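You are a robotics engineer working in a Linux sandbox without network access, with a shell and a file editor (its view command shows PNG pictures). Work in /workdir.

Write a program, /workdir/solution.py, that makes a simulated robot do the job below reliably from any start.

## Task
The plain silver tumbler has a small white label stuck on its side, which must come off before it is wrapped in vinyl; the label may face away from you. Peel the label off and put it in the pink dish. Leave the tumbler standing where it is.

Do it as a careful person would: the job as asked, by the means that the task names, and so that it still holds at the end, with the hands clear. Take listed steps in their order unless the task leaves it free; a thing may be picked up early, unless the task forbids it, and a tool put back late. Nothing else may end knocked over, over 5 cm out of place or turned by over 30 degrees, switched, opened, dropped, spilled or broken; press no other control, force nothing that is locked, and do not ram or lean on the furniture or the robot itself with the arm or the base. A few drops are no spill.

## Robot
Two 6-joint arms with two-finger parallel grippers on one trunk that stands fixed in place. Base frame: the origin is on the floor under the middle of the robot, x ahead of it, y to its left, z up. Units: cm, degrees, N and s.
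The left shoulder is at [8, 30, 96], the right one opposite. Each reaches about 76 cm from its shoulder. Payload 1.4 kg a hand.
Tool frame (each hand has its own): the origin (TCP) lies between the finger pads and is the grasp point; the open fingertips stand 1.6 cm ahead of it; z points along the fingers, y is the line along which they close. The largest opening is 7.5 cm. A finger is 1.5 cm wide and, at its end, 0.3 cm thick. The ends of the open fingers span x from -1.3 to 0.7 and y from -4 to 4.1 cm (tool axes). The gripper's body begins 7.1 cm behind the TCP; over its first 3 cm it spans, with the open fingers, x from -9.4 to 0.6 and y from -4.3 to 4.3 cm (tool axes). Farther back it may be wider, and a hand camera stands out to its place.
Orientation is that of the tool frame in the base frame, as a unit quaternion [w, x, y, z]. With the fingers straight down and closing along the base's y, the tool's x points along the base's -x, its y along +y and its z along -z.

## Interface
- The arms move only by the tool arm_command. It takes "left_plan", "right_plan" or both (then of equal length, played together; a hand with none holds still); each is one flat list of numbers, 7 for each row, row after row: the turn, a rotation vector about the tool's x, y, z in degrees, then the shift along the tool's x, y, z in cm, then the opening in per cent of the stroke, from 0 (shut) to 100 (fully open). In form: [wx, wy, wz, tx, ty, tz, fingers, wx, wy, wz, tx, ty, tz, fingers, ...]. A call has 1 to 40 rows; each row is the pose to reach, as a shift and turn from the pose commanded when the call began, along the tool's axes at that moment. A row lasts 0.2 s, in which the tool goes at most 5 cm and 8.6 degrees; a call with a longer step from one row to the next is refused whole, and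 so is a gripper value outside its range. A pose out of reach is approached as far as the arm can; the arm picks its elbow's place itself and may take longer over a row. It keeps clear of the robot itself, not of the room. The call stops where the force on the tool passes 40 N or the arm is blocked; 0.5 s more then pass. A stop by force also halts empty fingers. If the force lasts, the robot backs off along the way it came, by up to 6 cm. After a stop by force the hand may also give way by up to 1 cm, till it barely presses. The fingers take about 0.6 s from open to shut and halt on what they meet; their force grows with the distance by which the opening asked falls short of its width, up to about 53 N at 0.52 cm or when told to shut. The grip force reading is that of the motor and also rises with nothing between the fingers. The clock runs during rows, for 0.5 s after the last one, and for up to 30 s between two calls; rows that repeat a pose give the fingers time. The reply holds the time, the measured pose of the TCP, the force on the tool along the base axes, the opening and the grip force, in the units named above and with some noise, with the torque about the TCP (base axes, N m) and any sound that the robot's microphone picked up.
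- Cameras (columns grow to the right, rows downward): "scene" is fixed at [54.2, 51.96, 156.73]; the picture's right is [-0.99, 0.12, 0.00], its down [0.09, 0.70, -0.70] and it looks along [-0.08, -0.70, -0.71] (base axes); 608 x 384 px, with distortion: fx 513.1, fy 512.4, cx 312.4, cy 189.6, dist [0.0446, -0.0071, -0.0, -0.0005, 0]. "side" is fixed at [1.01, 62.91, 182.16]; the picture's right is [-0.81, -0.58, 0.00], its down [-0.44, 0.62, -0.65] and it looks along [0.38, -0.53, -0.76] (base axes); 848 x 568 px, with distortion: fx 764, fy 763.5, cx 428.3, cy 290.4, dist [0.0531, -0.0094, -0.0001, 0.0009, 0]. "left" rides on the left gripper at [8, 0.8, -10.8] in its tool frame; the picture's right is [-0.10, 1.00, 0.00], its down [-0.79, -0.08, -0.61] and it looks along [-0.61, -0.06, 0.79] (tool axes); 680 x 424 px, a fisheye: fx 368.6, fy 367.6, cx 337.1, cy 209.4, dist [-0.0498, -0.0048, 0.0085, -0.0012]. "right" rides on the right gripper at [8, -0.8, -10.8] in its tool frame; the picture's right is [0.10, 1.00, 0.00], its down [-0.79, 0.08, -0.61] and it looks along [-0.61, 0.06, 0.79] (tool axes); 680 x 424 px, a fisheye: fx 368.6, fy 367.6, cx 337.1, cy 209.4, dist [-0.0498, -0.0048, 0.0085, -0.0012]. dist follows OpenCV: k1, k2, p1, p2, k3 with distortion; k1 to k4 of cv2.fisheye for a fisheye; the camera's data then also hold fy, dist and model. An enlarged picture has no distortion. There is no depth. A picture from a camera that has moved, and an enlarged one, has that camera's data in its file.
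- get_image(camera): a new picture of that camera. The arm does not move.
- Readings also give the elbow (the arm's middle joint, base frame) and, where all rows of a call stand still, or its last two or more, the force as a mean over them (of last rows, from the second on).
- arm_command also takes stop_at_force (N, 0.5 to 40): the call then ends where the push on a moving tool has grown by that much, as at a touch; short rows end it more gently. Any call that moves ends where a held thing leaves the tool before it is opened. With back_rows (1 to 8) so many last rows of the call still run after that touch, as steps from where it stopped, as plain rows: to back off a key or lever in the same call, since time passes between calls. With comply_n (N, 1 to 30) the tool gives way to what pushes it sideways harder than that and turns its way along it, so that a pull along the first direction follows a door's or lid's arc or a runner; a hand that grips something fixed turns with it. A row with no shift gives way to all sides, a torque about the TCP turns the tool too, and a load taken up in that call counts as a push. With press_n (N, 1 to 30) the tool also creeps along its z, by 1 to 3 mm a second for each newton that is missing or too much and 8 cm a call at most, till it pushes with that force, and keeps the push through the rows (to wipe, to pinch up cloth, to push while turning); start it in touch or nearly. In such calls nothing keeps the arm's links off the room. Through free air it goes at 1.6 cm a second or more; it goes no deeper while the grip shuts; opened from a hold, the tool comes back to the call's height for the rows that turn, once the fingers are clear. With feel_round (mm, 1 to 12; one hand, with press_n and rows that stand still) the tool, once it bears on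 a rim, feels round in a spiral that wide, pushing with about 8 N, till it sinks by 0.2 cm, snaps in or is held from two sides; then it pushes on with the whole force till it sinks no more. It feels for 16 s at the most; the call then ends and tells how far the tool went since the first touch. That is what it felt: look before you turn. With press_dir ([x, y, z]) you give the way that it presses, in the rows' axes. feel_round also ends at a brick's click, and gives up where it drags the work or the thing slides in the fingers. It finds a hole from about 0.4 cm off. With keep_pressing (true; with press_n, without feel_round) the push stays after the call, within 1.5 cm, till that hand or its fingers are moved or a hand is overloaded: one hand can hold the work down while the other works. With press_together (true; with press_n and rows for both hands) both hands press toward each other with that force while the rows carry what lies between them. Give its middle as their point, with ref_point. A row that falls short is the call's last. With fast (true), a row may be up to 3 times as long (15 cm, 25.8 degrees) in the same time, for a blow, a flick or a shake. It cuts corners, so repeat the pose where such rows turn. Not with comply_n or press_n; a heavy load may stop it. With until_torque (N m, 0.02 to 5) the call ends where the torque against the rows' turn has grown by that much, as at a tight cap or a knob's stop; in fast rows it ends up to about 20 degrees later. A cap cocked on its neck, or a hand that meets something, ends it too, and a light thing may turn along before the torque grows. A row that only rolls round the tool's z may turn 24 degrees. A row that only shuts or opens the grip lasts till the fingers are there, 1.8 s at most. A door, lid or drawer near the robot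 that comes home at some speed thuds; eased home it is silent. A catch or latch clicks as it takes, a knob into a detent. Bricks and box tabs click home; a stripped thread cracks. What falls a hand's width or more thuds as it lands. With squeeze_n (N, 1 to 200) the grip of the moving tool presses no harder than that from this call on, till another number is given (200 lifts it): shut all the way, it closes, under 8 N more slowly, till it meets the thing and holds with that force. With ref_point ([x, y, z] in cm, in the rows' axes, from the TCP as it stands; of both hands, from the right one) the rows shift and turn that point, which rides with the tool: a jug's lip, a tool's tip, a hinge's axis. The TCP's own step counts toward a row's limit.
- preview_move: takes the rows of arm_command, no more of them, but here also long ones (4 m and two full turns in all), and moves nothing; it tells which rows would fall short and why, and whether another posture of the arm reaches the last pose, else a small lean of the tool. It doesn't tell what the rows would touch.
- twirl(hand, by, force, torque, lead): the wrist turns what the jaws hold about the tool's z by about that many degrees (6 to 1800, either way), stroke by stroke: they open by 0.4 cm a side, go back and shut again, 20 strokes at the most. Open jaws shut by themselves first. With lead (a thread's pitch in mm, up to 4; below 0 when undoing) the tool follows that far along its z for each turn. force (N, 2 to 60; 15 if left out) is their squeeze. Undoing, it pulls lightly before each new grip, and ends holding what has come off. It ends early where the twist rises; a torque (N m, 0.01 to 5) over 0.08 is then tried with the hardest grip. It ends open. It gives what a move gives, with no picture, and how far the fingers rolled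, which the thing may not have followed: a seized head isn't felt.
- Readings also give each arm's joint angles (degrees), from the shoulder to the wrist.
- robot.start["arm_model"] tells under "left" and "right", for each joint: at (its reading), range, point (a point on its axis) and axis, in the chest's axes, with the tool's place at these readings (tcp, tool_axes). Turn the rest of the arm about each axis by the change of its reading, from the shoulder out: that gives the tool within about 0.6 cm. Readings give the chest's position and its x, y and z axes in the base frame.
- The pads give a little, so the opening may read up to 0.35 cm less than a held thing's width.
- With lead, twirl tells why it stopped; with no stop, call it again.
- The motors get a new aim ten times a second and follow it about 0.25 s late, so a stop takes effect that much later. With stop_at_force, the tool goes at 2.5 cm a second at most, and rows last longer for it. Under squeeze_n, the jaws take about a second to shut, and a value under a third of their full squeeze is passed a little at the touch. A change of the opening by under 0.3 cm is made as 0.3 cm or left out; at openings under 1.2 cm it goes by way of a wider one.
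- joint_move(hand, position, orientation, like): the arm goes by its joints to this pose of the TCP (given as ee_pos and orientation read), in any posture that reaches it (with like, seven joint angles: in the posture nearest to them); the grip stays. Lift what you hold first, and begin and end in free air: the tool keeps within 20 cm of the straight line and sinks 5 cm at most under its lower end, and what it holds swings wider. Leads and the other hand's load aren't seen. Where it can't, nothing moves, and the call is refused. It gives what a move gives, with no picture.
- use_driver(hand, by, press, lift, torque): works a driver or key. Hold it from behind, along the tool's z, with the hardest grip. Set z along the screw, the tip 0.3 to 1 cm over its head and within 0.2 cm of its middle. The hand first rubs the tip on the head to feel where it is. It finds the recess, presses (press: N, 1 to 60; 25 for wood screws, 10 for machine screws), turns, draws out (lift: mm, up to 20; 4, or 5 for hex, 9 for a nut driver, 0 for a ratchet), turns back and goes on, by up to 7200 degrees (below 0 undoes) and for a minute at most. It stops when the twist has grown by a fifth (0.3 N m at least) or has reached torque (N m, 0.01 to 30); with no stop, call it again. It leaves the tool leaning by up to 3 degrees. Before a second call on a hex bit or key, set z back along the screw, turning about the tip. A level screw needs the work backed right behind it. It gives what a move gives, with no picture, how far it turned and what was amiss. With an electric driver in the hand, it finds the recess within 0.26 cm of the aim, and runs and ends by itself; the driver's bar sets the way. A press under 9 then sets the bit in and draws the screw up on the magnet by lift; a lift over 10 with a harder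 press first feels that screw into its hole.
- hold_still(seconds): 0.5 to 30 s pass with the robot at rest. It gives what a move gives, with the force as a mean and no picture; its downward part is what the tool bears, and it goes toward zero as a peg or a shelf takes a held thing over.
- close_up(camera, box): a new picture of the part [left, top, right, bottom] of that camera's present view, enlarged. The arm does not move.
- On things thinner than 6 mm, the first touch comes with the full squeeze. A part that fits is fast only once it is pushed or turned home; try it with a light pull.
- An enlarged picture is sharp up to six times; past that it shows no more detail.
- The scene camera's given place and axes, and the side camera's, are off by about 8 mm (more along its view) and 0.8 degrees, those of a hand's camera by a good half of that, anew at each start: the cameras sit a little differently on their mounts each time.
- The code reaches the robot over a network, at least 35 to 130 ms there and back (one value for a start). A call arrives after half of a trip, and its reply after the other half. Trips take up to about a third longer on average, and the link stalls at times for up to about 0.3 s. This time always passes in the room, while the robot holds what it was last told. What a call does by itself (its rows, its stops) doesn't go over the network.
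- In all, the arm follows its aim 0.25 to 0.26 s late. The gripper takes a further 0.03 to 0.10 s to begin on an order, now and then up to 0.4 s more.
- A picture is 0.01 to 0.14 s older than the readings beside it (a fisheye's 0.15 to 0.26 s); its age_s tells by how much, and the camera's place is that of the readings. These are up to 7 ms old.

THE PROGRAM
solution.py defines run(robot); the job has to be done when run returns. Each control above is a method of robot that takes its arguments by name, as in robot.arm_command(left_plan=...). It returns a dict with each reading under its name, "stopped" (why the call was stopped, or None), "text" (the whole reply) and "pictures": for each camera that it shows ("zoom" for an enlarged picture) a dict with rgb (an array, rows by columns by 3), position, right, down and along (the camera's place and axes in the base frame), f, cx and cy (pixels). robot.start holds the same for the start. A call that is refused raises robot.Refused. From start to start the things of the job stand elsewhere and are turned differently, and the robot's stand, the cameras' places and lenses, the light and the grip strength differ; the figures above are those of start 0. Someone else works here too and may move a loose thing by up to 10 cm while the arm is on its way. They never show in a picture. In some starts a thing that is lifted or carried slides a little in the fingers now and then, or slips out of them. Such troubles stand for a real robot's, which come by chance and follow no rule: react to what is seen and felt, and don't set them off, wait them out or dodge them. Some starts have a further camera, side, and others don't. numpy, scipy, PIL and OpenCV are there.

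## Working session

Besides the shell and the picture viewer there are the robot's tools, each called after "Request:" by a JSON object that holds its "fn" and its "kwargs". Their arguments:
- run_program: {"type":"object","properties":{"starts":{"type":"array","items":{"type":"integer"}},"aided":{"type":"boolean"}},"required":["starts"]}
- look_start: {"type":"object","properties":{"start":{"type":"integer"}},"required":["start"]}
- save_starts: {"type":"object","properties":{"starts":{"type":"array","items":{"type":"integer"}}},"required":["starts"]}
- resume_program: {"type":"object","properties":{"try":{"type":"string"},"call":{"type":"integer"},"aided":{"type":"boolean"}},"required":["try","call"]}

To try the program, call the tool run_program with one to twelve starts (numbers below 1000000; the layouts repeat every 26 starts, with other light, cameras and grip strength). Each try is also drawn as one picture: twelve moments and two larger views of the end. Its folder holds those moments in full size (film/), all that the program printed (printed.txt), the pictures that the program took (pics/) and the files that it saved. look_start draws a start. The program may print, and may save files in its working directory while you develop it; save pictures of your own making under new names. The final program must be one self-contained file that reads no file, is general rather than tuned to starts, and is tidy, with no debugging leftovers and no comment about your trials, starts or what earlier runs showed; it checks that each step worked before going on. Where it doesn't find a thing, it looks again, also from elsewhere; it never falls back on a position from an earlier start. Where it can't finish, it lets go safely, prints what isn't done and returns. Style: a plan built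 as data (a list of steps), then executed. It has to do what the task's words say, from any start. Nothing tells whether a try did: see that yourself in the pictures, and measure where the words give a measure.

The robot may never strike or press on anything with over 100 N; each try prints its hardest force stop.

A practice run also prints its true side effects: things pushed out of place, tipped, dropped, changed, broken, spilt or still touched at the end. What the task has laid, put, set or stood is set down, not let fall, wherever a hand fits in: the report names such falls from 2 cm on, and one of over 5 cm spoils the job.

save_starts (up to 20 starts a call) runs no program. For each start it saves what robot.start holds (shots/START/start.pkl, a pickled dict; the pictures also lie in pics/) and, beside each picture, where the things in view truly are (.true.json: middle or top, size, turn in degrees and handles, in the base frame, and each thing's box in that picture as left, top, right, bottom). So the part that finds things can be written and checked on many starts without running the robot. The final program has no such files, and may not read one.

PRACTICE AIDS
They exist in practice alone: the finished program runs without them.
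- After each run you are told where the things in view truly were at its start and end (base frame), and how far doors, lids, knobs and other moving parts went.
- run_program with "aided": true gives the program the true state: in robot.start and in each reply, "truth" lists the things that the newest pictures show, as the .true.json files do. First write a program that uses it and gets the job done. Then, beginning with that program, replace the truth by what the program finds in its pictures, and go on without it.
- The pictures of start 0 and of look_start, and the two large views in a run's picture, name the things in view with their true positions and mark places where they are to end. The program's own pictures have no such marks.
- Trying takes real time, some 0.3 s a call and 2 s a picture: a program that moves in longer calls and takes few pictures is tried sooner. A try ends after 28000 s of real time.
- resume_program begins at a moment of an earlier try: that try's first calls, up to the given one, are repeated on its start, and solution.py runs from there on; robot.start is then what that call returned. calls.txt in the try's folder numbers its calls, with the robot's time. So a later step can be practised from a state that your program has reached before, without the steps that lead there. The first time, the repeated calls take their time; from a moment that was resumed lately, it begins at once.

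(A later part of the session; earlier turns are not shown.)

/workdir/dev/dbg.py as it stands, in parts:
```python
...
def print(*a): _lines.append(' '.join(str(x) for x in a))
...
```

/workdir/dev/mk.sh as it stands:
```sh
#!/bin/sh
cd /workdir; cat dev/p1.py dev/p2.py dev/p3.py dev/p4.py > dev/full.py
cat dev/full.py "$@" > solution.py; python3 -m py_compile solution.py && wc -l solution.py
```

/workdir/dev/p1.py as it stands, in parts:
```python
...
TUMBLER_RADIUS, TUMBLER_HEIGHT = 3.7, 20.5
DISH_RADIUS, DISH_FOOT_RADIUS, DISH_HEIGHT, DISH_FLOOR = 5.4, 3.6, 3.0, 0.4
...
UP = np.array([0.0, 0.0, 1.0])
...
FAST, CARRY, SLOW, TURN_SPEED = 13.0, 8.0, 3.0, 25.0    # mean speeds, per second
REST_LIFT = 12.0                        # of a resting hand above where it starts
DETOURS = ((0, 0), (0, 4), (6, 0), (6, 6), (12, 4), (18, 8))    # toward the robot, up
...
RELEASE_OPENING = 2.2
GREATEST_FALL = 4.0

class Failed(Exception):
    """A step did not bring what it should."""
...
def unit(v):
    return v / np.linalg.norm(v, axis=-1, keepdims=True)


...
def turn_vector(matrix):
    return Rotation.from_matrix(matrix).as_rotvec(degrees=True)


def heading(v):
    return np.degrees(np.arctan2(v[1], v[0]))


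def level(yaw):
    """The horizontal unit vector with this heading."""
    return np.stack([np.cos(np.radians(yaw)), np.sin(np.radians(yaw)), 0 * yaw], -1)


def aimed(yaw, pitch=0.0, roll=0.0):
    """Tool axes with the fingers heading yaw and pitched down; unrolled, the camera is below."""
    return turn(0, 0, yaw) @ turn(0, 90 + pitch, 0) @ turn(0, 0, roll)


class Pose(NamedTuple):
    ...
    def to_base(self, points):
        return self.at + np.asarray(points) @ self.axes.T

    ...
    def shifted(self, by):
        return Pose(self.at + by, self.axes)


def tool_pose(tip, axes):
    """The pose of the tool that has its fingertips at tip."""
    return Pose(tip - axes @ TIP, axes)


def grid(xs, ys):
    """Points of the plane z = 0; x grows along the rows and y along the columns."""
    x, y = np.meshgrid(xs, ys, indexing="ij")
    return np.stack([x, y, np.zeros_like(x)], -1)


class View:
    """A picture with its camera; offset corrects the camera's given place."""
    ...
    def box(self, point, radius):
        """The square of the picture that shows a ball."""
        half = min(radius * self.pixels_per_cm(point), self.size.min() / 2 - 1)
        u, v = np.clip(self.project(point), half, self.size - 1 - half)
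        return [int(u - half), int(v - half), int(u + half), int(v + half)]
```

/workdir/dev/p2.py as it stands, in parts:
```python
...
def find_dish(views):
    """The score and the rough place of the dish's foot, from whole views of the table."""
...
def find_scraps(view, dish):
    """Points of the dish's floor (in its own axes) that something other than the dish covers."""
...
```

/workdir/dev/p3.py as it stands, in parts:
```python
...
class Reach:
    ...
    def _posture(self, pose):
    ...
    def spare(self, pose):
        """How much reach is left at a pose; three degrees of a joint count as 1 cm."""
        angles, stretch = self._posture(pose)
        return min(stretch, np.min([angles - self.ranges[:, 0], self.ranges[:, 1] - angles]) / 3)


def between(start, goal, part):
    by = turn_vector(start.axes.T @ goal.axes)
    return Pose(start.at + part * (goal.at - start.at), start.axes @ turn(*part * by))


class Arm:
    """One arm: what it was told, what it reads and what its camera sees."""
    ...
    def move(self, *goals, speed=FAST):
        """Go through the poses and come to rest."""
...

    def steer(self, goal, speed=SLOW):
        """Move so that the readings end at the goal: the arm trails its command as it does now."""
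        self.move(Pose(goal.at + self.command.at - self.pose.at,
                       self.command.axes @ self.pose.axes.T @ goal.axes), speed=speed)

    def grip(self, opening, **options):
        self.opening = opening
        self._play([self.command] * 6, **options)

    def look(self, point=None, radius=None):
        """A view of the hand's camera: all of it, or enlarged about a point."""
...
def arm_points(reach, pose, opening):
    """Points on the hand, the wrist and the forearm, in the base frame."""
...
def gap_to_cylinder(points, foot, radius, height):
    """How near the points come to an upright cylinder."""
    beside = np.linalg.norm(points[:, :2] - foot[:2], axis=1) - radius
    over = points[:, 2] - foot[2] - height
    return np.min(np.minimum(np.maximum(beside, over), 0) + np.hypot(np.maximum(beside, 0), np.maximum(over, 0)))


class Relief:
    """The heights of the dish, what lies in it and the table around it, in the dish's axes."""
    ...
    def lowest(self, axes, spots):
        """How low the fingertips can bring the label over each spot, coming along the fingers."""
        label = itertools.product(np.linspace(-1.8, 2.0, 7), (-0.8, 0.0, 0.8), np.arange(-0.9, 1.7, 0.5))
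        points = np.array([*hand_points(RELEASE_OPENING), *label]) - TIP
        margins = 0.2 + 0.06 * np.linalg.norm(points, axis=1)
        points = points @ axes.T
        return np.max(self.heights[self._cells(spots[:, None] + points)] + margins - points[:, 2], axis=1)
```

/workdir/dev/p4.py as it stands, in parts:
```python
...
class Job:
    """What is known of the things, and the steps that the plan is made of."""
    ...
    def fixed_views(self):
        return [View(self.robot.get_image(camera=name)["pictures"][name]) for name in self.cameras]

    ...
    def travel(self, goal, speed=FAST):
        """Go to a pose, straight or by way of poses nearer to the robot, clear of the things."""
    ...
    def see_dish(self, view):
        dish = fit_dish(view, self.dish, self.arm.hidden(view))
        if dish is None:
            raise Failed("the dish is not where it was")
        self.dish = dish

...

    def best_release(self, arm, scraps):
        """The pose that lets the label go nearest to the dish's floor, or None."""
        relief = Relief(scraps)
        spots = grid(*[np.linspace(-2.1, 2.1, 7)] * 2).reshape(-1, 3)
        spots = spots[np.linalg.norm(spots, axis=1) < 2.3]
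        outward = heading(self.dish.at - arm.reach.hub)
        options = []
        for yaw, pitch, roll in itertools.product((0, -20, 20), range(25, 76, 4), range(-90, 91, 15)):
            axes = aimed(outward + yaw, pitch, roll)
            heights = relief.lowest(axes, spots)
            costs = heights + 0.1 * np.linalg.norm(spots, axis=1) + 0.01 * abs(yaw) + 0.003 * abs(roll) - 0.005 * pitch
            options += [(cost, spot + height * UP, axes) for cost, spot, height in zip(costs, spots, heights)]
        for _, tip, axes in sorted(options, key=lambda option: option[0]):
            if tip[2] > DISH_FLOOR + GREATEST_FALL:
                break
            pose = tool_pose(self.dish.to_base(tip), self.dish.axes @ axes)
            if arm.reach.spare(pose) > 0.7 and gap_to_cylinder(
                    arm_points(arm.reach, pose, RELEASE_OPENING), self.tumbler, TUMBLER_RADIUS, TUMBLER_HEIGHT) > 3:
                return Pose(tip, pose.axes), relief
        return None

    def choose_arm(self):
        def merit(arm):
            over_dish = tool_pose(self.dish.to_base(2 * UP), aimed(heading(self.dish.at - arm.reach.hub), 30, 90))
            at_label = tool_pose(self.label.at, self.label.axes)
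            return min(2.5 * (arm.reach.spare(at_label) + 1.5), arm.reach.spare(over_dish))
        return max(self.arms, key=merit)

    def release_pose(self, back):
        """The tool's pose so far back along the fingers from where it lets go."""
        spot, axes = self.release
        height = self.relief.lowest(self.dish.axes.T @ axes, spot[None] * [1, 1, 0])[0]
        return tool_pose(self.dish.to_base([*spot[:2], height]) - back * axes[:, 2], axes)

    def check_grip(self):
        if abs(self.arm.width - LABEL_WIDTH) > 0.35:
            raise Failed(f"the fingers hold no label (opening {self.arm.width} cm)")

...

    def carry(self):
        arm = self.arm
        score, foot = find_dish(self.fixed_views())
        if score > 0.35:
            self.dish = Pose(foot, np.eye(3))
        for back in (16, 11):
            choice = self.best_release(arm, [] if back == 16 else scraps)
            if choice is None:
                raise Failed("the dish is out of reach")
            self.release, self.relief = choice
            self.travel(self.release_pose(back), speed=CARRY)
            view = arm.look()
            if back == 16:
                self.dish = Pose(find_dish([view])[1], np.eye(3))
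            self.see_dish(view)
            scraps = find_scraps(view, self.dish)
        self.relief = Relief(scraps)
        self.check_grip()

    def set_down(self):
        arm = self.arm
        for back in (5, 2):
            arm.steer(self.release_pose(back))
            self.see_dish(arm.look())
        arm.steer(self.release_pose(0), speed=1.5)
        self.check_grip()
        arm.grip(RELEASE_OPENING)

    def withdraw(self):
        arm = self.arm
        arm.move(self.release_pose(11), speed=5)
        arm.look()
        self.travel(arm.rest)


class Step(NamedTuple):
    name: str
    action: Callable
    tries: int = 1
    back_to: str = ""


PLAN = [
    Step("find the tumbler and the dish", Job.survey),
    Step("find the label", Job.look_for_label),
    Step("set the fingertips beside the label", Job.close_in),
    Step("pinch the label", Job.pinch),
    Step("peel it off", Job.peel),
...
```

```bash
cd /workdir && cat > dev/lg.py <<'E'
import sys,re
for s in sys.argv[2:]:
    print('=====',s);on=sys.argv[1]=='-'
    for l in open(s+'/log.txt'):
        on=on or l.startswith(sys.argv[1])
        l=re.sub(r"\('(\w)\w* ?', ",r"\1(",l.rstrip()).replace(', ',',').replace('get_image','img').replace('close_up','zoom')
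        if on: print(l[:200])
E
python3 dev/lg.py 'set the' runs/011_start14; python3 dev/lg.py 'carry' runs/011_start6 runs/011_start4
```

```text
===== runs/011_start14
set the fingertips beside the label
  #8 t=11.0 right [60.68,4.93,92.4] w=3.04
  #9 zoom [s([73.3,5.0,95.0],-90.0,90),s([79.7,-12.1,81.5],161.0,0),b([77.0,5.0,90.2],-180.0,0)]
     label-tip [-1.52  0.13 13.59] rot [-0.1  -3.86 -0.12] at [75.83  5.28 94.16] spare 9.4 lean 0
  #10 t=14.4 right [69.6,3.1,93.93] w=4.54
  #11 zoom [s([73.3,5.0,95.0],-90.0,90),s([79.7,-12.1,81.5],161.0,0),b([77.0,5.0,90.2],-180.0,0)]
     label-tip [0.42 0.75 4.84] rot [9.93 8.14 0.25] at [75.68  5.24 94.79] spare 5.3 lean (-7,-12)
  #12 t=16.6 right [71.8,3.57,94.71] w=4.54
  #13 zoom [s([73.3,5.0,95.0],-90.0,90),s([79.7,-12.1,81.5],161.0,0),b([77.0,5.0,90.2],-180.0,0)]
     label-tip [0.71 0.68 2.14] rot [10.62 10.39  0.35] at [75.39  5.06 94.74] spare 3.2 lean (-7,-12)
  #14 t=18.6 right [73.21,3.65,94.37] w=4.54
  #15 zoom [s([73.3,5.0,95.0],-90.0,90),s([79.7,-12.1,81.5],161.0,0),b([77.0,5.0,90.2],-180.0,0)]
     label-tip [-0.02  0.86  0.75] rot [10.43 11.38  0.44] at [75.28  4.99 94.8 ] spare 2.1 lean (-7,-12)
  #16 t=21.1 right [74.27,4.1,94.64] w=4.56
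  #17 zoom [s([73.6,5.2,95.1],-90.0,89),s([79.7,-12.1,81.5],161.0,0),b([77.2,5.1,90.3],-180.0,1)]
     label-tip [ 0.16  0.64 -0.51] rot [10.4  15.48 -1.06] at [75.23  4.96 94.62] spare 0.9 lean (-7,-12)
pinch the label
  #18 t=25.5 right [74.37,4.0,94.72] w=1.56
peel it off
  #19 t=29.3 right [71.51,3.65,92.51] w=1.56
  #20 t=32.7 right [65.67,3.45,92.91] w=1.56
carry it to the dish
  #21 img [s([65.9,3.6,93.4],-81.0,86),s([79.7,-12.1,81.5],161.0,0),b([77.6,4.8,90.2],-171.0,0)]
  #22 img [s([65.9,3.6,93.4],-81.0,86),s([79.7,-12.1,81.5],161.0,0),b([77.6,4.8,90.2],-171.0,0)]
  #23 t=38.0 right [62.03,-14.56,91.42] w=1.56
  #24 img [s([62.3,-13.5,91.2],-103.0,49),s([79.7,-12.1,81.5],161.0,0),b([77.6,4.8,90.2],-171.0,0)]
     dish [ 80.87 -11.95  77.99] tilt [0.71 3.51 0.  ] tip in dish [-18.28  -2.06  11.51] plan [-1.4   0.7   3.79] z [ 0.85  0.22 -0.48] x [-0.51  0.6  -0.62] spare 13.3
failed: the dish is out of reach
===== runs/011_start6
carry it to the dish
  #21 img [s([65.0,10.2,94.5],-91.0,88),s([64.3,2.1,81.5],-26.0,0),b([77.0,10.1,90.2],179.0,0)]
  #22 img [s([65.0,10.2,94.5],-91.0,88),s([64.3,2.1,81.5],-26.0,0),b([77.0,10.1,90.2],179.0,0)]
  #23 t=34.2 left [55.92,5.99,96.55] w=1.56
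  #24 img [s([56.3,5.6,96.1],-44.0,38),s([64.3,2.1,81.5],-26.0,0),b([77.0,10.1,90.2],179.0,0)]
     dish [64.32  2.86 78.52] tilt [0.8  1.46 0.  ] tip in dish [-8.08  2.91 16.44] plan [ 0.  -0.7  1.5] z [ 0.49 -0.23 -0.84] x [-0.61 -0.78 -0.14] spare 5.2
  #25 t=38.9 left [56.67,6.76,92.05] w=1.56
  #26 img [s([57.2,6.3,91.5],-114.0,45),s([64.3,2.1,81.5],-26.0,0),b([77.0,10.1,90.2],179.0,0)]
     dish [64.6   2.41 78.55] tilt [2.01 2.86 0.  ] tip in dish [-7.74  4.4  11.62] plan [-1.4   0.7   2.44] z [ 0.53 -0.24 -0.82] x [-0.74  0.35 -0.58] spare 4.9
set it down
  #27 t=42.3 left [59.85,4.49,87.18] w=1.56
  #28 img [s([60.4,4.1,86.6],-115.0,44),s([64.3,2.1,81.5],-26.0,0),b([77.0,10.1,90.2],179.0,0)]
     dish [64.79  2.13 78.89] tilt [2.62 2.52 0.  ] tip in dish [-4.48  2.32  6.63] plan [-1.4   0.7   2.44] z [ 0.53 -0.24 -0.82] x [-0.74  0.35 -0.58] spare 2.4
  #29 t=44.5 left [61.77,3.48,85.6] w=1.56
  #30 img [s([62.2,3.2,85.0],-115.0,45),s([64.3,2.1,81.5],-26.0,0),b([77.0,10.1,90.2],179.0,0)]
     dish [64.99  1.98 79.06] tilt [2.69 2.36 0.  ] tip in dish [-2.66  1.39  5.01] plan [-1.4   0.7   2.44] z [ 0.53 -0.24 -0.82] x [-0.74  0.35 -0.58] spare 0.9
  #31 t=47.4 left [63.12,2.71,84.34] w=1.56
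  #32 t=49.4 left [62.62,2.94,82.5] w=2.16
clear the hand
  #33 t=52.9 left [56.76,5.8,91.18] w=2.16
  #34 img [s([61.1,3.7,81.1],-112.0,25),s([61.2,3.6,81.5],-25.0,0),b([77.0,10.1,90.2],179.0,0)]
  #35 t=56.8 left [39.47,29.91,100.53] w=2.16
===== runs/011_start4
carry it to the dish
  #21 img [s([60.3,9.3,92.9],-91.0,88),s([77.2,-10.0,81.5],-131.0,0),b([72.0,10.0,90.2],180.0,0)]
  #22 img [s([60.3,9.3,92.9],-91.0,88),s([77.2,-10.0,81.5],-131.0,0),b([72.0,10.0,90.2],180.0,0)]
  #23 t=35.7 right [61.49,-13.86,91.28] w=1.55
  #24 img [s([62.9,-13.6,89.2],-43.0,59),s([77.2,-10.0,81.5],-131.0,0),b([72.0,10.0,90.2],180.0,0)]
     dish [77.84 -9.06 81.95] tilt [ 3.59 -1.13  0.  ] tip in dish [-14.86  -3.95   9.02] plan [-1.4  -0.7   3.82] z [ 0.84  0.24 -0.48] x [-0.13 -0.77 -0.62] spare 13.4
  #25 t=38.9 right [66.15,-12.62,91.82] w=1.55
  #26 img [s([67.7,-12.3,89.9],-47.0,63),s([77.2,-10.0,81.5],-131.0,0),b([72.0,10.0,90.2],180.0,0)]
     dish [77.87 -8.9  81.6 ] tilt [ 3.74 -1.83  0.  ] tip in dish [-10.05  -2.72   9.96] plan [-0.7   0.    3.79] z [ 0.85  0.27 -0.45] x [-0.12 -0.73 -0.67] spare 9.7
set it down
  #27 t=42.3 right [71.61,-10.82,88.81] w=1.55
  #28 img [s([73.1,-10.5,86.8],-47.0,63),s([77.2,-10.0,81.5],-131.0,0),b([72.0,10.0,90.2],180.0,0)]
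     dish [77.67 -9.14 81.42] tilt [ 3.7  -1.99  0.  ] tip in dish [-4.47 -0.88  6.84] plan [-0.7   0.    3.79] z [ 0.85  0.27 -0.45] x [-0.12 -0.73 -0.67] spare 4.7
  #29 t=44.6 right [73.8,-10.3,86.92] w=1.55
  #30 img [s([75.2,-10.0,84.8],-47.0,63),s([77.2,-10.0,81.5],-131.0,0),b([72.0,10.0,90.2],180.0,0)]
     dish [77.47 -9.31 81.45] tilt [ 4.9  -1.42  0.  ] tip in dish [-2.21 -0.21  4.77] plan [-0.7   0.    3.79] z [ 0.85  0.27 -0.45] x [-0.12 -0.73 -0.67] spare 2.5
  #31 t=47.2 right [75.54,-9.91,86.08] w=1.55
  #32 t=49.2 right [75.6,-9.99,85.89] w=2.15
clear the hand
  #33 t=52.7 right [66.0,-13.03,90.13] w=2.15
  #34 img [s([75.6,-8.0,80.4],-42.0,0),s([76.0,-10.1,81.5],-130.0,0),b([72.0,10.0,90.2],180.0,0)]
  #35 t=57.3 right [39.72,-29.98,100.52] w=2.15
```

```bash
cd /workdir && cat > dev/x1.py <<'E'

np.set_printoptions(precision=2, suppress=True, linewidth=200)
def run(robot):
    r=robot.start
    print(r['t'],r['left_ee_pos'],r['left_joint angles'],r['left_ft_force'])
    for i in range(3):
        r=robot.hold_still(seconds=0.5);print('hold',r['t'],r['left_ee_pos'],r['left_joint angles'],r['left_ft_force'])
    for i in range(4):
        r=robot.arm_command(left_plan=[0,0,0,0,0,0,0]*2);print('rows',r['t'],r['left_ee_pos'],r['left_joint angles'],r['left_ft_force'])
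    print(robot.preview_move(left_plan=[0,0,0,0,0,0,0])['text'])
E
dev/mk.sh dev/x1.py
```

```text
845 solution.py
```

Request:
{"fn": "resume_program", "kwargs": {"try": "runs/011_start6", "call": 31}}

```text
start 6: the program ran to its end; ended at 55 s after 8 calls; force stops 0; side effects: size label is still touched; picture: runs/012_start6/film.png
truly, at the start (base frame, cm): size label middle [73.3, 10.0, 95.0], turned -90.0 degrees; scrap dish middle [64.3, 2.1, 81.5], turned -26.0 degrees; vinyl wad middle [63.3, 2.6, 81.0], turned -26.0 degrees; vinyl wad middle [65.6, 1.5, 81.1], turned -26.0 degrees; blank tumbler middle [77.0, 10.0, 90.2], turned -180.0 degrees
truly, at the end (base frame, cm): size label middle [63.6, 2.4, 83.6], turned -115.0 degrees; scrap dish middle [64.3, 2.1, 81.5], turned -26.0 degrees; vinyl wad middle [63.3, 2.6, 81.0], turned -26.0 degrees; vinyl wad middle [65.6, 1.5, 81.1], turned -26.0 degrees; blank tumbler middle [77.0, 10.1, 90.2], turned 179.0 degrees; vinyl overhang middle [89.2, 20.1, 83.6], its own corners [[88.7, 20.2, 80.0], [88.7, 20.2, 80.0], [89.6, 19.9, 80.0], [89.6, 19.9, 80.0]], 39% lying open; long vinyl strip middle [95.3, 14.9, 81.2], its own corners [[99.4, 12.1, 82.6], [90.0, 18.5, 80.2], [90.4, 18.9, 80.1], [99.5, 12.1, 82.1]], 100% lying open; snowflake tumbler middle [98.8, 16.3, 83.7], turned -111.0 degrees; tumbler cradle middle [89.5, -27.0, 82.1], turned -90.0 degrees; weeding pen middle [105.9, -1.5, 80.7], turned 21.0 degrees
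47.4 [63.1, 2.72, 84.32] [25.6, 76.9, 0.0, 17.0, 49.6, 90.5, 0.3] [-0.2, 0.4, 1.3]
hold 48.5 [63.1, 2.72, 84.32] [25.6, 76.9, 0.0, 17.0, 49.6, 90.5, 0.3] [-0.4, 1.4, 0.9]
hold 49.5 [63.09, 2.71, 84.31] [25.7, 76.9, 0.0, 17.0, 49.6, 90.5, 0.3] [0.1, -0.1, 2.0]
hold 50.6 [63.09, 2.71, 84.29] [25.7, 76.9, 0.0, 17.0, 49.6, 90.5, 0.3] [0.7, 0.3, 1.2]
rows 51.5 [63.08, 2.71, 84.28] [25.7, 76.9, 0.0, 17.0, 49.6, 90.5, 0.3] [0.9, 0.2, 2.7]
rows 52.5 [63.07, 2.71, 84.27] [25.7, 77.0, 0.0, 17.1, 49.6, 90.5, 0.3] [0.0, -0.3, 2.2]
rows 53.5 [63.08, 2.71, 84.27] [25.7, 77.0, 0.0, 17.1, 49.6, 90.5, 0.3] [0.2, 1.3, 1.3]
rows 54.4 [63.07, 2.71, 84.25] [25.7, 77.0, 0.0, 17.1, 49.6, 90.5, 0.3] [-0.2, 0.6, 1.9]
every row is in reach
```

```bash
cd /workdir && cat > dev/x1.py <<'E'

np.set_printoptions(precision=2, suppress=True, linewidth=200)
def run(robot):
    def go(tag,rows):
        r=robot.arm_command(left_plan=rows);print(tag,r['t'],r['left_ee_pos'],r['left_joint angles'],r['left_grip_width']);return r
    go('six zero',[0,0,0,0,0,0,0]*6)
    go('tiny',[1e-13,0,0,1e-13,0,0,0]*6)
    r=go('open',[0,0,0,0,0,0,29.3]*1)
    print(r['text'])
    go('open',[0,0,0,0,0,0,29.3]*5)
    go('open',[0,0,0,0,0,0,35]*5)
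E
dev/mk.sh dev/x1.py; grep -h -A3 'set it' runs/011_start{8,12}/log.txt | head -0; python3 dev/lg.py 'set it' runs/011_start8 runs/011_start12
```

```text
846 solution.py
===== runs/011_start8
set it down
  #27 t=42.3 right [71.13,-16.97,89.49] w=1.57
  #28 img [s([72.6,-17.9,87.1],-14.0,54),s([76.2,-17.0,81.5],-119.0,0),b([72.0,5.0,90.2],-180.0,0)]
     dish [ 76.54 -15.98  81.32] tilt [ 0.8  -1.54  0.  ] tip in dish [-3.9  -0.77  7.38] plan [0.   0.   3.27] z [ 0.81  0.13 -0.57] x [ 0.03 -0.98 -0.18] spare 5.4
  #29 t=45.0 right [73.53,-16.39,86.8] w=1.57
  #30 img [s([74.9,-17.2,84.4],-13.0,54),s([76.2,-17.0,81.5],-119.0,0),b([72.0,5.0,90.2],-180.0,0)]
     dish [ 76.7  -15.98  81.07] tilt [ 0.76 -2.22  0.  ] tip in dish [-1.68 -0.23  4.87] plan [0.   0.   3.27] z [ 0.81  0.13 -0.57] x [ 0.03 -0.98 -0.18] spare 3.1
  #31 t=47.9 right [75.34,-15.96,85.32] w=1.57
  #32 t=50.5 right [75.41,-15.91,85.59] w=2.18
clear the hand
  #33 t=54.1 right [66.42,-17.7,90.63] w=2.18
  #34 img [s([75.0,-17.2,80.9],26.0,38),s([74.9,-17.2,81.5],-118.0,0),b([72.0,5.0,90.2],-180.0,0)]
  #35 t=59.3 right [39.91,-30.31,100.11] w=2.18
===== runs/011_start12
set it down
  #27 t=47.4 right [58.16,-21.89,88.32] w=1.55
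  #28 img [s([58.1,-21.6,87.0],-107.0,10),s([60.6,-19.1,81.5],-44.0,0),b([77.1,4.9,90.2],-179.0,0)]
     dish [ 60.71 -19.28  79.37] tilt [-0.33  1.25  0.  ] tip in dish [-2.36 -2.53  7.32] plan [-0.7  -2.1   1.78] z [ 0.27  0.05 -0.96] x [-0.91  0.33 -0.24] spare 1.0
  #29 t=50.2 right [59.26,-21.65,84.86] w=1.55
  #30 img [s([59.2,-21.4,83.5],-107.0,10),s([60.6,-19.1,81.5],-44.0,0),b([77.1,4.9,90.2],-179.0,0)]
     dish [ 60.87 -19.2   79.39] tilt [-0.14  1.16  0.  ] tip in dish [-1.35 -2.34  3.87] plan [-0.7  -2.1   1.78] z [ 0.27  0.05 -0.96] x [-0.91  0.33 -0.24] spare 0.9
  #31 t=53.1 right [59.97,-21.47,82.83] w=1.55
  #32 t=55.4 right [59.97,-21.51,82.86] w=2.16
clear the hand
  #33 t=59.0 right [56.89,-21.94,92.54] w=2.16
  #34 img [s([59.9,-21.4,80.4],-108.0,0),s([60.6,-19.2,81.5],-44.0,0),b([77.1,4.9,90.2],-179.0,0)]
  #35 t=62.0 right [39.85,-29.83,100.08] w=2.16
```

Request:
{"fn": "resume_program", "kwargs": {"try": "runs/011_start6", "call": 31}}

```text
start 6: the program ran to its end; ended at 55 s after 5 calls; force stops 0; side effects: size label was let fall 3 cm into its place; picture: runs/013_start6/film.png
truly, at the start (base frame, cm): size label middle [73.3, 10.0, 95.0], turned -90.0 degrees; scrap dish middle [64.3, 2.1, 81.5], turned -26.0 degrees; vinyl wad middle [63.3, 2.6, 81.0], turned -26.0 degrees; vinyl wad middle [65.6, 1.5, 81.1], turned -26.0 degrees; blank tumbler middle [77.0, 10.0, 90.2], turned -180.0 degrees
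truly, at the end (base frame, cm): size label middle [63.8, 2.4, 81.1], turned -112.0 degrees; scrap dish middle [64.3, 2.1, 81.5], turned -26.0 degrees; vinyl wad middle [63.3, 2.6, 81.0], turned -26.0 degrees; vinyl wad middle [65.7, 1.5, 81.1], turned -26.0 degrees; blank tumbler middle [77.0, 10.1, 90.2], turned 179.0 degrees; vinyl overhang middle [89.2, 20.1, 83.6], its own corners [[88.7, 20.2, 80.0], [88.7, 20.2, 80.0], [89.6, 19.9, 80.0], [89.6, 19.9, 80.0]], 39% lying open; long vinyl strip middle [95.3, 14.9, 81.2], its own corners [[99.4, 12.1, 82.6], [90.0, 18.5, 80.2], [90.4, 18.9, 80.1], [99.5, 12.1, 82.1]], 100% lying open; snowflake tumbler middle [98.8, 16.3, 83.7], turned -111.0 degrees; tumbler cradle middle [89.5, -27.0, 82.1], turned -90.0 degrees; weeding pen middle [105.9, -1.5, 80.7], turned 21.0 degrees
six zero 49.2 [63.09, 2.72, 84.31] [25.7, 76.9, 0.0, 17.0, 49.6, 90.5, 0.3] 1.56
tiny 50.9 [63.08, 2.71, 84.29] [25.7, 76.9, 0.0, 17.0, 49.6, 90.5, 0.3] 1.56
open 51.9 [62.87, 2.83, 83.41] [25.6, 77.5, 0.0, 17.5, 49.7, 90.4, 0.3] 2.16
t: 51.9
left_ee_pos: [62.87, 2.83, 83.41]
left_orientation: [0.297, 0.208, 0.93, -0.064]
left_ft_force: [2.3, -0.1, 0.5]
left_mean force: [1.1, -0.45, 0.93]
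left_torque: [0.0, 0.07, -0.01]
left_grip_width: 2.16
left_grip_force: 0.1
left_joint angles: [25.6, 77.5, 0.0, 17.5, 49.7, 90.4, 0.3]
left_elbow: [31.0, 18.0, 101.69]
right_ee_pos: [39.7, -30.32, 88.43]
right_orientation: [0.0, 0.0, 1.0, -0.004]
right_ft_force: [-0.2, 0.8, -0.2]
right_mean force: [0.41, -0.23, 0.04]
right_torque: [-0.02, -0.01, 0.04]
right_grip_width: 7.49
right_grip_force: 0.0
right_joint angles: [-0.3, 26.8, 0.0, 93.3, 59.9, 90.5, -0.3]
right_elbow: [19.91, -30.08, 119.6]
left joints allow a turn about the tool's z of: [30.0, -30.0]
chest position: [0.0, -0.0, 96.0]
chest axes: [[1.0, 0.0, 0.0], [0.0, 1.0, 0.0], [0.0, 0.0, 1.0]]
open 53.5 [62.86, 2.82, 83.4] [25.6, 77.5, 0.0, 17.5, 49.6, 90.4, 0.3] 2.16
open 55.2 [62.62, 2.94, 82.31] [25.7, 77.0, 0.0, 20.6, 48.0, 90.4, 0.3] 2.68
```

```bash
cd /workdir && cat > dev/x1.py <<'E'

np.set_printoptions(precision=2, suppress=True, linewidth=200)
_rd=Arm._read
def _r2(s,r): _rd(s,r); s.q=np.delete(r[s.side+'_joint angles'],2); s.t=r['t']
Arm._read=_r2
def run(robot):
    for side,yaw,pitch,z in (('left',-10,55,92),('right',0,25,90)):
        a=Arm(robot,side);a.move(a.rest);R=a.reach
        zero=np.delete(robot.start['arm_model'][side]['range'],2,0)[:,0]-R.ranges[:,0]
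        def pose(sp):
            r=60
            for _ in range(20):
                p=tool_pose(R.hub+r*level(float(yaw))+z*UP,aimed(yaw,pitch));r+=R._posture(p)[1]-sp
            return p
        for sp in (8,4,2.5,1.5,1.0,0.7,0.4,0.1,-0.3,1.0,2.5):
            a.move(pose(sp),speed=FAST if sp==8 else SLOW)
            print(side,sp,a.t,'read-cmd',a.pose.at-a.command.at,'q',a.q,'dq',a.q-zero-R._posture(a.command)[0],'model-q',(R._posture(a.pose)[0]+zero-a.q)[1:4])
        a.move(a.rest)
E
dev/mk.sh dev/x1.py
```

```text
853 solution.py
```

Request:
{"fn": "run_program", "kwargs": {"starts": [6], "aided": true}}

```text
start 6: the program ran to its end; ended at 51 s after 26 calls; force stops 0; side effects: none; picture: runs/014_start6/film.png
truly, at the start (base frame, cm): size label middle [73.3, 10.0, 95.0], turned -90.0 degrees; scrap dish middle [64.3, 2.1, 81.5], turned -26.0 degrees; vinyl wad middle [63.3, 2.6, 81.0], turned -26.0 degrees; vinyl wad middle [65.6, 1.5, 81.1], turned -26.0 degrees; blank tumbler middle [77.0, 10.0, 90.2], turned -180.0 degrees
truly, at the end (base frame, cm): size label middle [73.3, 10.0, 95.0], turned -90.0 degrees; scrap dish middle [64.3, 2.1, 81.5], turned -26.0 degrees; vinyl wad middle [63.3, 2.6, 81.0], turned -26.0 degrees; vinyl wad middle [65.6, 1.5, 81.1], turned -26.0 degrees; blank tumbler middle [77.0, 10.0, 90.2], turned -180.0 degrees
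truly, parts that move: kitchen scale tare button slides from 0 (shut) to 2 (open) mm: -0 at the start, -0 to -0 on the way, -0 at the end
0.17  0.32 -0.19]
left 0.7 13.8 read-cmd [0.05 0.07 0.46] q [ 9.9 57.2 33.7 53.4 89.9  0.1] dq [-0.1  -0.94  1.01 -0.77 -0.1   0.1 ] model-q [ 0.04 -0.1   0.07]
left 0.4 15.2 read-cmd [0.13 0.1  0.44] q [ 9.9 60.6 27.  56.9 89.9  0.1] dq [-0.1   0.07 -1.07  0.51 -0.1   0.1 ] model-q [-0.13  0.39 -0.3 ]
left 0.1 16.5 read-cmd [-0.11  0.13  0.29] q [ 9.9 63.7 21.2 60.1 89.9  0.1] dq [-0.1  -0.46  0.27  0.19 -0.1   0.1 ] model-q [-0.53  1.02 -0.56]
left -0.3 18.2 read-cmd [0.17 0.02 0.92] q [ 9.9 65.9 16.1 61.2 89.9  0.1] dq [-0.1  -1.93  2.31 -2.18 -0.1   0.1 ] model-q [ 1.1  -2.31  1.11]
left 1.0 19.9 read-cmd [-0.43  0.13 -1.52] q [ 9.9 56.8 38.1 52.2 89.9  0.1] dq [-0.1   0.61  1.71 -0.22 -0.1   0.1 ] model-q [-0.02 -0.1  -0.01]
left 2.5 21.7 read-cmd [ 0.01  0.06 -0.66] q [ 9.9 50.  49.1 46.8 89.9  0.1] dq [-0.1   0.99 -0.51  0.42 -0.1   0.1 ] model-q [-0.05 -0.   -0.09]
right 8 31.2 read-cmd [-0.37 -0.2   0.47] q [-0.2 45.6 78.9 -9.2 90.   0. ] dq [-0.19 -1.12  0.47  0.94  0.    0.  ] model-q [-0.01  0.06  0.07]
right 4 33.8 read-cmd [-0.05 -0.17  0.63] q [-0.1 56.2 59.7 -1.5 90.   0. ] dq [-0.09 -0.86  0.52 -0.26  0.    0.  ] model-q [ 0.01  0.11 -0.12]
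right 2.5 35.5 read-cmd [-0.07 -0.21  0.66] q [-0.2 61.2 50.2  3.1 90.   0. ] dq [-0.19 -0.87  0.62 -0.25  0.    0.  ] model-q [-0.09  0.12 -0.03]
right 1.5 37.1 read-cmd [ 0.01 -0.18  0.73] q [-0.1 65.5 41.6  7.4 90.   0. ] dq [-0.09 -0.74  0.14  0.1   0.    0.  ] model-q [ 0.05 -0.05 -0.01]
right 1.0 38.5 read-cmd [ 0.01 -0.19  0.74] q [-0.1 68.1 36.5  9.8 90.   0. ] dq [-0.09 -0.73  0.14 -0.01  0.    0.  ] model-q [-0.09  0.27 -0.18]
right 0.7 39.9 read-cmd [-0.03 -0.22  0.83] q [-0.2 69.6 33.5 11.3 90.   0. ] dq [-0.19 -1.1   0.84 -0.34  0.    0.  ] model-q [-0.04  0.01  0.03]
right 0.4 41.2 read-cmd [ 0.03 -0.17  0.74] q [-0.1 72.3 28.2 14.  90.   0. ] dq [-0.09 -0.72  0.16  0.06  0.    0.  ] model-q [ 0.18 -0.37  0.19]
right 0.1 42.6 read-cmd [ 0.09 -0.19  0.87] q [-0.1 77.  18.6 18.8 90.   0. ] dq [-0.09  0.44 -2.3   1.26  0.    0.  ] model-q [-0.33  0.61 -0.35]
right -0.3 43.5 read-cmd [-0.27 -0.13  0.45] q [-0.1 77.7 17.9 19.  90.1  0. ] dq [-0.09 -2.43  4.14 -2.11  0.1   0.  ] model-q [ 1.01 -2.06  1.05]
right 1.0 45.3 read-cmd [-0.37 -0.15 -0.75] q [-0.1 67.9 39.3  8.5 90.   0. ] dq [-0.09 -0.93  2.94 -1.31  0.    0.  ] model-q [ 0.06 -0.09  0.07]
right 2.5 47.1 read-cmd [-0.46 -0.11 -1.05] q [-0.1 61.8 51.5  2.8 90.1  0. ] dq [-0.09 -0.27  1.92 -0.55  0.1   0.  ] model-q [-0.    0.1  -0.06]
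```

```bash
cd /workdir && python3 - <<'E'
p=open('dev/p3.py').read()
old=p[p.index('    def steer('):p.index('    def grip(')]
new='''    def steer(self, goal, speed=SLOW):
        """Move so that the readings end at the goal: the arm trails its command as it does now."""
        self.move(self.reach.nearest(Pose(goal.at + self.command.at - self.pose.at,
                                          self.command.axes @ self.pose.axes.T @ goal.axes)), speed=speed)

'''
p=p.replace(old,new)
p=p.replace('''

def between(''','''
    def nearest(self, pose):
        """The pose, drawn in as far as it takes to keep the elbow from going straight."""
        for _ in range(3):
            missing = max(LEAST_SPARE - self._posture(pose)[1], 0)
            pose = pose.shifted(missing * unit((self.hub - pose.to_base(self.wrist)) * [1, 1, 0]))
        return pose


def between(''',1)
open('dev/p3.py','w').write(p)

p=open('dev/p1.py').read()
p=p.replace("REST_LIFT = 12.0","LEAST_SPARE = 0.25                      # of reach; a straight arm does not follow its command\nDESCENT_LAG = 0.8                       # how far the command lies below a sinking hand\nREST_LIFT = 12.0")
p=p.replace("GREATEST_FALL = 4.0","GREATEST_FALL = 4.7")
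open('dev/p1.py','w').write(p)

p=open('dev/p4.py').read()
old=p[p.index('    def best_release('):p.index('    def choose_arm(')]
new='''    def plan_release(self, scraps):
        """Choose the spot and the hand's turn that let the label go nearest to the dish's floor."""
        arm, self.relief = self.arm, Relief(scraps)
        spots = grid(*[np.linspace(-2.8, 2.8, 9)] * 2).reshape(-1, 3)
        spots = spots[np.linalg.norm(spots, axis=1) < 3.0]
        outward = heading(self.dish.at - arm.reach.hub)
        options = []
        for yaw, pitch, roll in itertools.product((0, -20, 20), range(17, 76, 4), range(-90, 91, 15)):
            axes = aimed(outward + yaw, pitch, roll)
            heights = self.relief.lowest(axes, spots)
            change = np.linalg.norm(turn_vector(arm.command.axes.T @ self.dish.axes @ axes))
            costs = heights + 0.04 * np.sum(spots ** 2, 1) + 0.01 * abs(yaw) + 0.006 * change - 0.01 * pitch
            options += [(cost, spot + height * UP, axes) for cost, spot, height in zip(costs, spots, heights)
                        if height < DISH_FLOOR + GREATEST_FALL]
        for _, tip, axes in sorted(options, key=lambda option: option[0]):
            pose = tool_pose(self.dish.to_base(tip), self.dish.axes @ axes)
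            if arm.reach.spare(pose.shifted(-DESCENT_LAG * UP)) > 0.6 and gap_to_cylinder(
                    arm_points(arm.reach, pose, RELEASE_OPENING), self.tumbler, TUMBLER_RADIUS, TUMBLER_HEIGHT) > 3:
                self.release = Pose(tip, pose.axes)
                return
        raise Failed("the dish is out of reach")

'''
p=p.replace(old,new)
old=p[p.index('    def carry('):p.index('class Step(')]
new='''    def carry(self):
        arm = self.arm
        score, foot = find_dish(self.fixed_views())
        if score > 0.35:
            self.dish = Pose(foot, np.eye(3))
        self.plan_release([])
        self.travel(self.release_pose(16), speed=CARRY)
        view = arm.look()
        self.dish = Pose(find_dish([view])[1], np.eye(3))
        self.see_dish(view)
        scraps = find_scraps(view, self.dish)
        for back in (11, 6):
            self.plan_release(scraps)
            self.travel(self.release_pose(back), speed=CARRY)
            self.see_dish(arm.look())
        self.check_grip()

    def set_down(self):
        arm = self.arm
        arm.steer(self.release_pose(2.5))
        self.see_dish(arm.look())
        arm.steer(self.release_pose(0), speed=1.5)
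        self.see_dish(arm.look())
        self.check_grip()
        arm.grip(RELEASE_OPENING)

    def withdraw(self):
        arm = self.arm
        arm.move(arm.reach.nearest(arm.command.shifted(4.5 * UP)), speed=SLOW)
        arm.move(self.release_pose(14).shifted(UP), speed=CARRY)
        self.see_dish(arm.look())
        self.travel(arm.rest)


'''
p=p.replace(old,new)
open('dev/p4.py','w').write(p)
p=open('dev/dbg.py').read()
p+='''
_sv=Job.survey
def _zooms(s):
    for n in s.cameras:
        v=View(s.robot.start['pictures'][n]);s.robot.close_up(camera=n,box=v.box(s.d0+2*UP,10))
def _sv2(s): _sv(s); s.d0=s.dish.at; _zooms(s)
PLAN[0]=PLAN[0]._replace(action=_sv2);PLAN.append(Step('zooms',_zooms))
'''
open('dev/dbg.py','w').write(p)
E
dev/mk.sh dev/dbg.py
```

```text
889 solution.py
```

Request:
{"fn": "run_program", "kwargs": {"starts": [14,6,2,13,23,5], "aided": true}}

```text
start 14: the program ran to its end; ended at 26 s after 20 calls; force stops 0; side effects: blank tumbler is still touched; size label was dropped, not set down; size label was let fall 15 cm into its place; picture: runs/015_start14/film.png
truly, at the start (base frame, cm): size label middle [73.3, 5.0, 95.0], turned -90.0 degrees; scrap dish middle [79.7, -12.1, 81.5], turned 161.0 degrees; vinyl wad middle [78.3, -11.6, 81.1], turned 161.0 degrees; blank tumbler middle [77.0, 5.0, 90.2], turned -180.0 degrees
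truly, at the end (base frame, cm): size label middle [71.8, 7.3, 80.0], turned 160.0 degrees; scrap dish middle [79.7, -12.1, 81.5], turned 161.0 degrees; blank tumbler middle [77.7, 4.9, 90.4], turned -175.0 degrees; vinyl wad middle [78.3, -11.6, 81.1], turned 161.0 degrees; vinyl overhang middle [89.2, 15.1, 83.6], its own corners [[88.7, 15.2, 80.0], [88.7, 15.2, 80.0], [89.6, 14.9, 80.0], [89.6, 14.9, 80.0]], 39% lying open; vinyl wad middle [80.7, -12.5, 81.0], turned 161.0 degrees; long vinyl strip middle [95.3, 9.9, 81.2], its own corners [[99.4, 7.1, 82.6], [90.0, 13.5, 80.2], [90.4, 13.9, 80.1], [99.5, 7.1, 82.1]], 100% lying open; snowflake tumbler middle [98.8, 11.3, 83.7], turned -111.0 degrees; weeding pen button middle [103.4, -0.3, 80.6], slid to -0.0 (shut 0.0, open 0.5); weeding pen middle [105.9, -6.5, 80.7], turned 21.0 degrees; tumbler cradle middle [89.5, -32.0, 82.1], turned -90.0 degrees; resin ball middle [85.2, 42.9, 82.3], turned -90.0 degrees
truly, parts that move: weeding pen button slides from 0 (shut) to 5 (open) mm: -0 at the start, -0 to -0 on the way, -0 at the end
failed: the fingers hold no label (opening 0.0 cm)

start 6: the program ran to its end; ended at 59 s after 41 calls; force stops 0; side effects: none; picture: runs/015_start6/film.png
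truly, at the start (base frame, cm): size label middle [73.3, 10.0, 95.0], turned -90.0 degrees; scrap dish middle [64.3, 2.1, 81.5], turned -26.0 degrees; vinyl wad middle [63.3, 2.6, 81.0], turned -26.0 degrees; vinyl wad middle [65.6, 1.5, 81.1], turned -26.0 degrees; blank tumbler middle [77.0, 10.0, 90.2], turned -180.0 degrees
truly, at the end (base frame, cm): size label middle [61.8, 1.9, 81.1], turned -43.0 degrees; scrap dish middle [63.9, 2.2, 81.5], turned -26.0 degrees; vinyl wad middle [63.0, 2.7, 81.0], turned -26.0 degrees; vinyl wad middle [65.3, 1.6, 81.1], turned -26.0 degrees; blank tumbler middle [77.5, 10.2, 90.2], turned 172.0 degrees

start 2: the program ran to its end; ended at 45 s after 32 calls; force stops 0; side effects: size label is still touched; picture: runs/015_start2/film.png
truly, at the start (base frame, cm): size label middle [68.3, 5.0, 95.0], turned -90.0 degrees; scrap dish middle [77.4, -12.9, 81.5], turned 147.0 degrees; blank tumbler middle [72.0, 5.0, 90.2], turned -180.0 degrees; vinyl wad middle [76.1, -12.1, 81.1], turned 147.0 degrees; vinyl wad middle [78.3, -13.6, 81.0], turned 147.0 degrees; resin ball middle [80.2, 42.9, 82.3], turned -90.0 degrees; vinyl squeegee middle [79.0, -45.1, 80.5], turned -82.0 degrees
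truly, at the end (base frame, cm): size label middle [74.7, -13.8, 84.6], turned -102.0 degrees; scrap dish middle [77.4, -12.9, 81.5], turned 147.0 degrees; vinyl wad middle [76.1, -12.1, 81.1], turned 147.0 degrees; blank tumbler middle [72.0, 5.0, 90.2], turned -180.0 degrees; tumbler cradle middle [84.5, -32.0, 82.1], turned -90.0 degrees; weeding pen middle [100.9, -6.5, 80.7], turned 21.0 degrees; weeding pen button middle [98.4, -0.3, 80.6], slid to -0.0 (shut 0.0, open 0.5); long vinyl strip middle [90.3, 9.9, 81.2], its own corners [[94.4, 7.1, 82.6], [85.0, 13.5, 80.2], [85.4, 13.9, 80.1], [94.5, 7.1, 82.1]], 100% lying open; vinyl overhang middle [84.2, 15.1, 83.6], its own corners [[83.7, 15.2, 80.0], [83.7, 15.2, 80.0], [84.6, 14.9, 80.0], [84.6, 14.9, 80.0]], 39% lying open; vinyl squeegee middle [79.0, -45.1, 80.5], turned -82.0 degrees; snowflake tumbler middle [93.8, 11.3, 83.7], turned -111.0 degrees; paint brush middle [84.5, -53.0, 80.4], turned -2.0 degrees; vinyl sheet middle [114.3, -6.5, 80.0], its own corners [[96.3, -5.4, 80.0], [109.6, -24.0, 80.0], [132.3, -7.7, 80.0], [118.9, 10.9, 80.0]], 100% lying open; sanding block middle [106.0, -41.5, 81.5], turned 0.0 degrees; resin ball middle [80.2, 42.9, 82.3], turned -90.0 degrees
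truly, parts that move: weeding pen button slides from 0 (shut) to 5 (open) mm: -0 at the start, -0 to -0 on the way, -0 at the end
failed: the dish is not where it was

start 13: the program ran to its end; ended at 63 s after 41 calls; force stops 0; side effects: none; picture: runs/015_start13/film.png
truly, at the start (base frame, cm): size label middle [73.3, 5.0, 95.0], turned -90.0 degrees; scrap dish middle [69.3, -18.9, 81.5], turned -75.0 degrees; vinyl wad middle [69.7, -20.3, 81.1], turned -75.0 degrees; vinyl wad middle [69.1, -17.8, 81.0], turned -75.0 degrees
truly, at the end (base frame, cm): size label middle [67.6, -18.9, 80.4], turned -162.0 degrees; scrap dish middle [69.3, -18.9, 81.5], turned -75.0 degrees; vinyl wad middle [69.7, -20.3, 81.1], turned -75.0 degrees; vinyl wad middle [69.1, -17.8, 81.0], turned -75.0 degrees
truly, parts that move: weeding pen button slides from 0 (shut) to 5 (open) mm: -0 at the start, -0 to -0 on the way, -0 at the end

start 23: the program ran to its end; ended at 38 s after 27 calls; force stops 0; side effects: size label was dropped, not set down; size label was let fall 11 cm into its place; picture: runs/015_start23/film.png
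truly, at the start (base frame, cm): size label middle [73.3, 5.0, 95.0], turned -90.0 degrees; scrap dish middle [71.3, -24.0, 81.5], turned 16.0 degrees; vinyl wad middle [70.2, -24.2, 81.0], turned 16.0 degrees; vinyl wad middle [72.7, -23.6, 81.1], turned 16.0 degrees; blank tumbler middle [77.0, 5.0, 90.2], turned -180.0 degrees
truly, at the end (base frame, cm): size label middle [64.0, -22.9, 80.0], turned -176.0 degrees; scrap dish middle [71.3, -24.0, 81.5], turned 16.0 degrees; vinyl wad middle [70.2, -24.2, 81.0], turned 16.0 degrees; vinyl wad middle [72.7, -23.6, 81.1], turned 16.0 degrees; tumbler cradle middle [89.5, -32.0, 82.1], turned -90.0 degrees; blank tumbler middle [77.1, 4.9, 90.2], turned -179.0 degrees; vinyl squeegee middle [84.0, -45.1, 80.5], turned -82.0 degrees; paint brush middle [89.5, -53.0, 80.4], turned -2.0 degrees
truly, parts that move: weeding pen button slides from 0 (shut) to 5 (open) mm: -0 at the start, -0 to -0 on the way, -0 at the end
failed: stopped in row 6 (right hand): the held thing left the tool; the commanded pose is now the measured on

start 5: the program ran to its end; ended at 37 s after 25 calls; force stops 0; side effects: size label was dropped, not set down; size label was let fall 17 cm into its place; picture: runs/015_start5/film.png
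truly, at the start (base frame, cm): size label middle [68.3, 0.0, 95.0], turned -90.0 degrees; scrap dish middle [60.4, -5.5, 81.5], turned -87.0 degrees; vinyl wad middle [60.5, -7.0, 81.1], turned -87.0 degrees; vinyl wad middle [60.4, -4.4, 81.0], turned -87.0 degrees; resin ball middle [80.2, 37.9, 82.3], turned -90.0 degrees; blank tumbler middle [72.0, 0.0, 90.2], turned -180.0 degrees
truly, at the end (base frame, cm): size label middle [58.4, -4.6, 80.4], turned 151.0 degrees; scrap dish middle [60.4, -5.5, 81.5], turned -87.0 degrees; vinyl wad middle [60.5, -7.0, 81.1], turned -87.0 degrees; vinyl wad middle [60.4, -4.4, 81.0], turned -87.0 degrees; blank tumbler middle [72.1, 0.1, 90.2], turned 179.0 degrees; vinyl overhang middle [84.2, 10.1, 83.6], its own corners [[83.7, 10.2, 80.0], [83.7, 10.2, 80.0], [84.6, 9.9, 80.0], [84.6, 9.9, 80.0]], 39% lying open; long vinyl strip middle [90.3, 4.9, 81.2], its own corners [[94.4, 2.1, 82.6], [85.0, 8.5, 80.2], [85.4, 8.9, 80.1], [94.5, 2.1, 82.1]], 100% lying open; snowflake tumbler middle [93.8, 6.3, 83.7], turned -111.0 degrees; resin ball middle [80.2, 37.9, 82.3], turned -90.0 degrees
truly, parts that move: weeding pen button slides from 0 (shut) to 5 (open) mm: -0 at the start, -0 to -0 on the way, -0 at the end
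failed: stopped in row 23 (right hand): the held thing left the tool; the commanded pose is now the measured o
```

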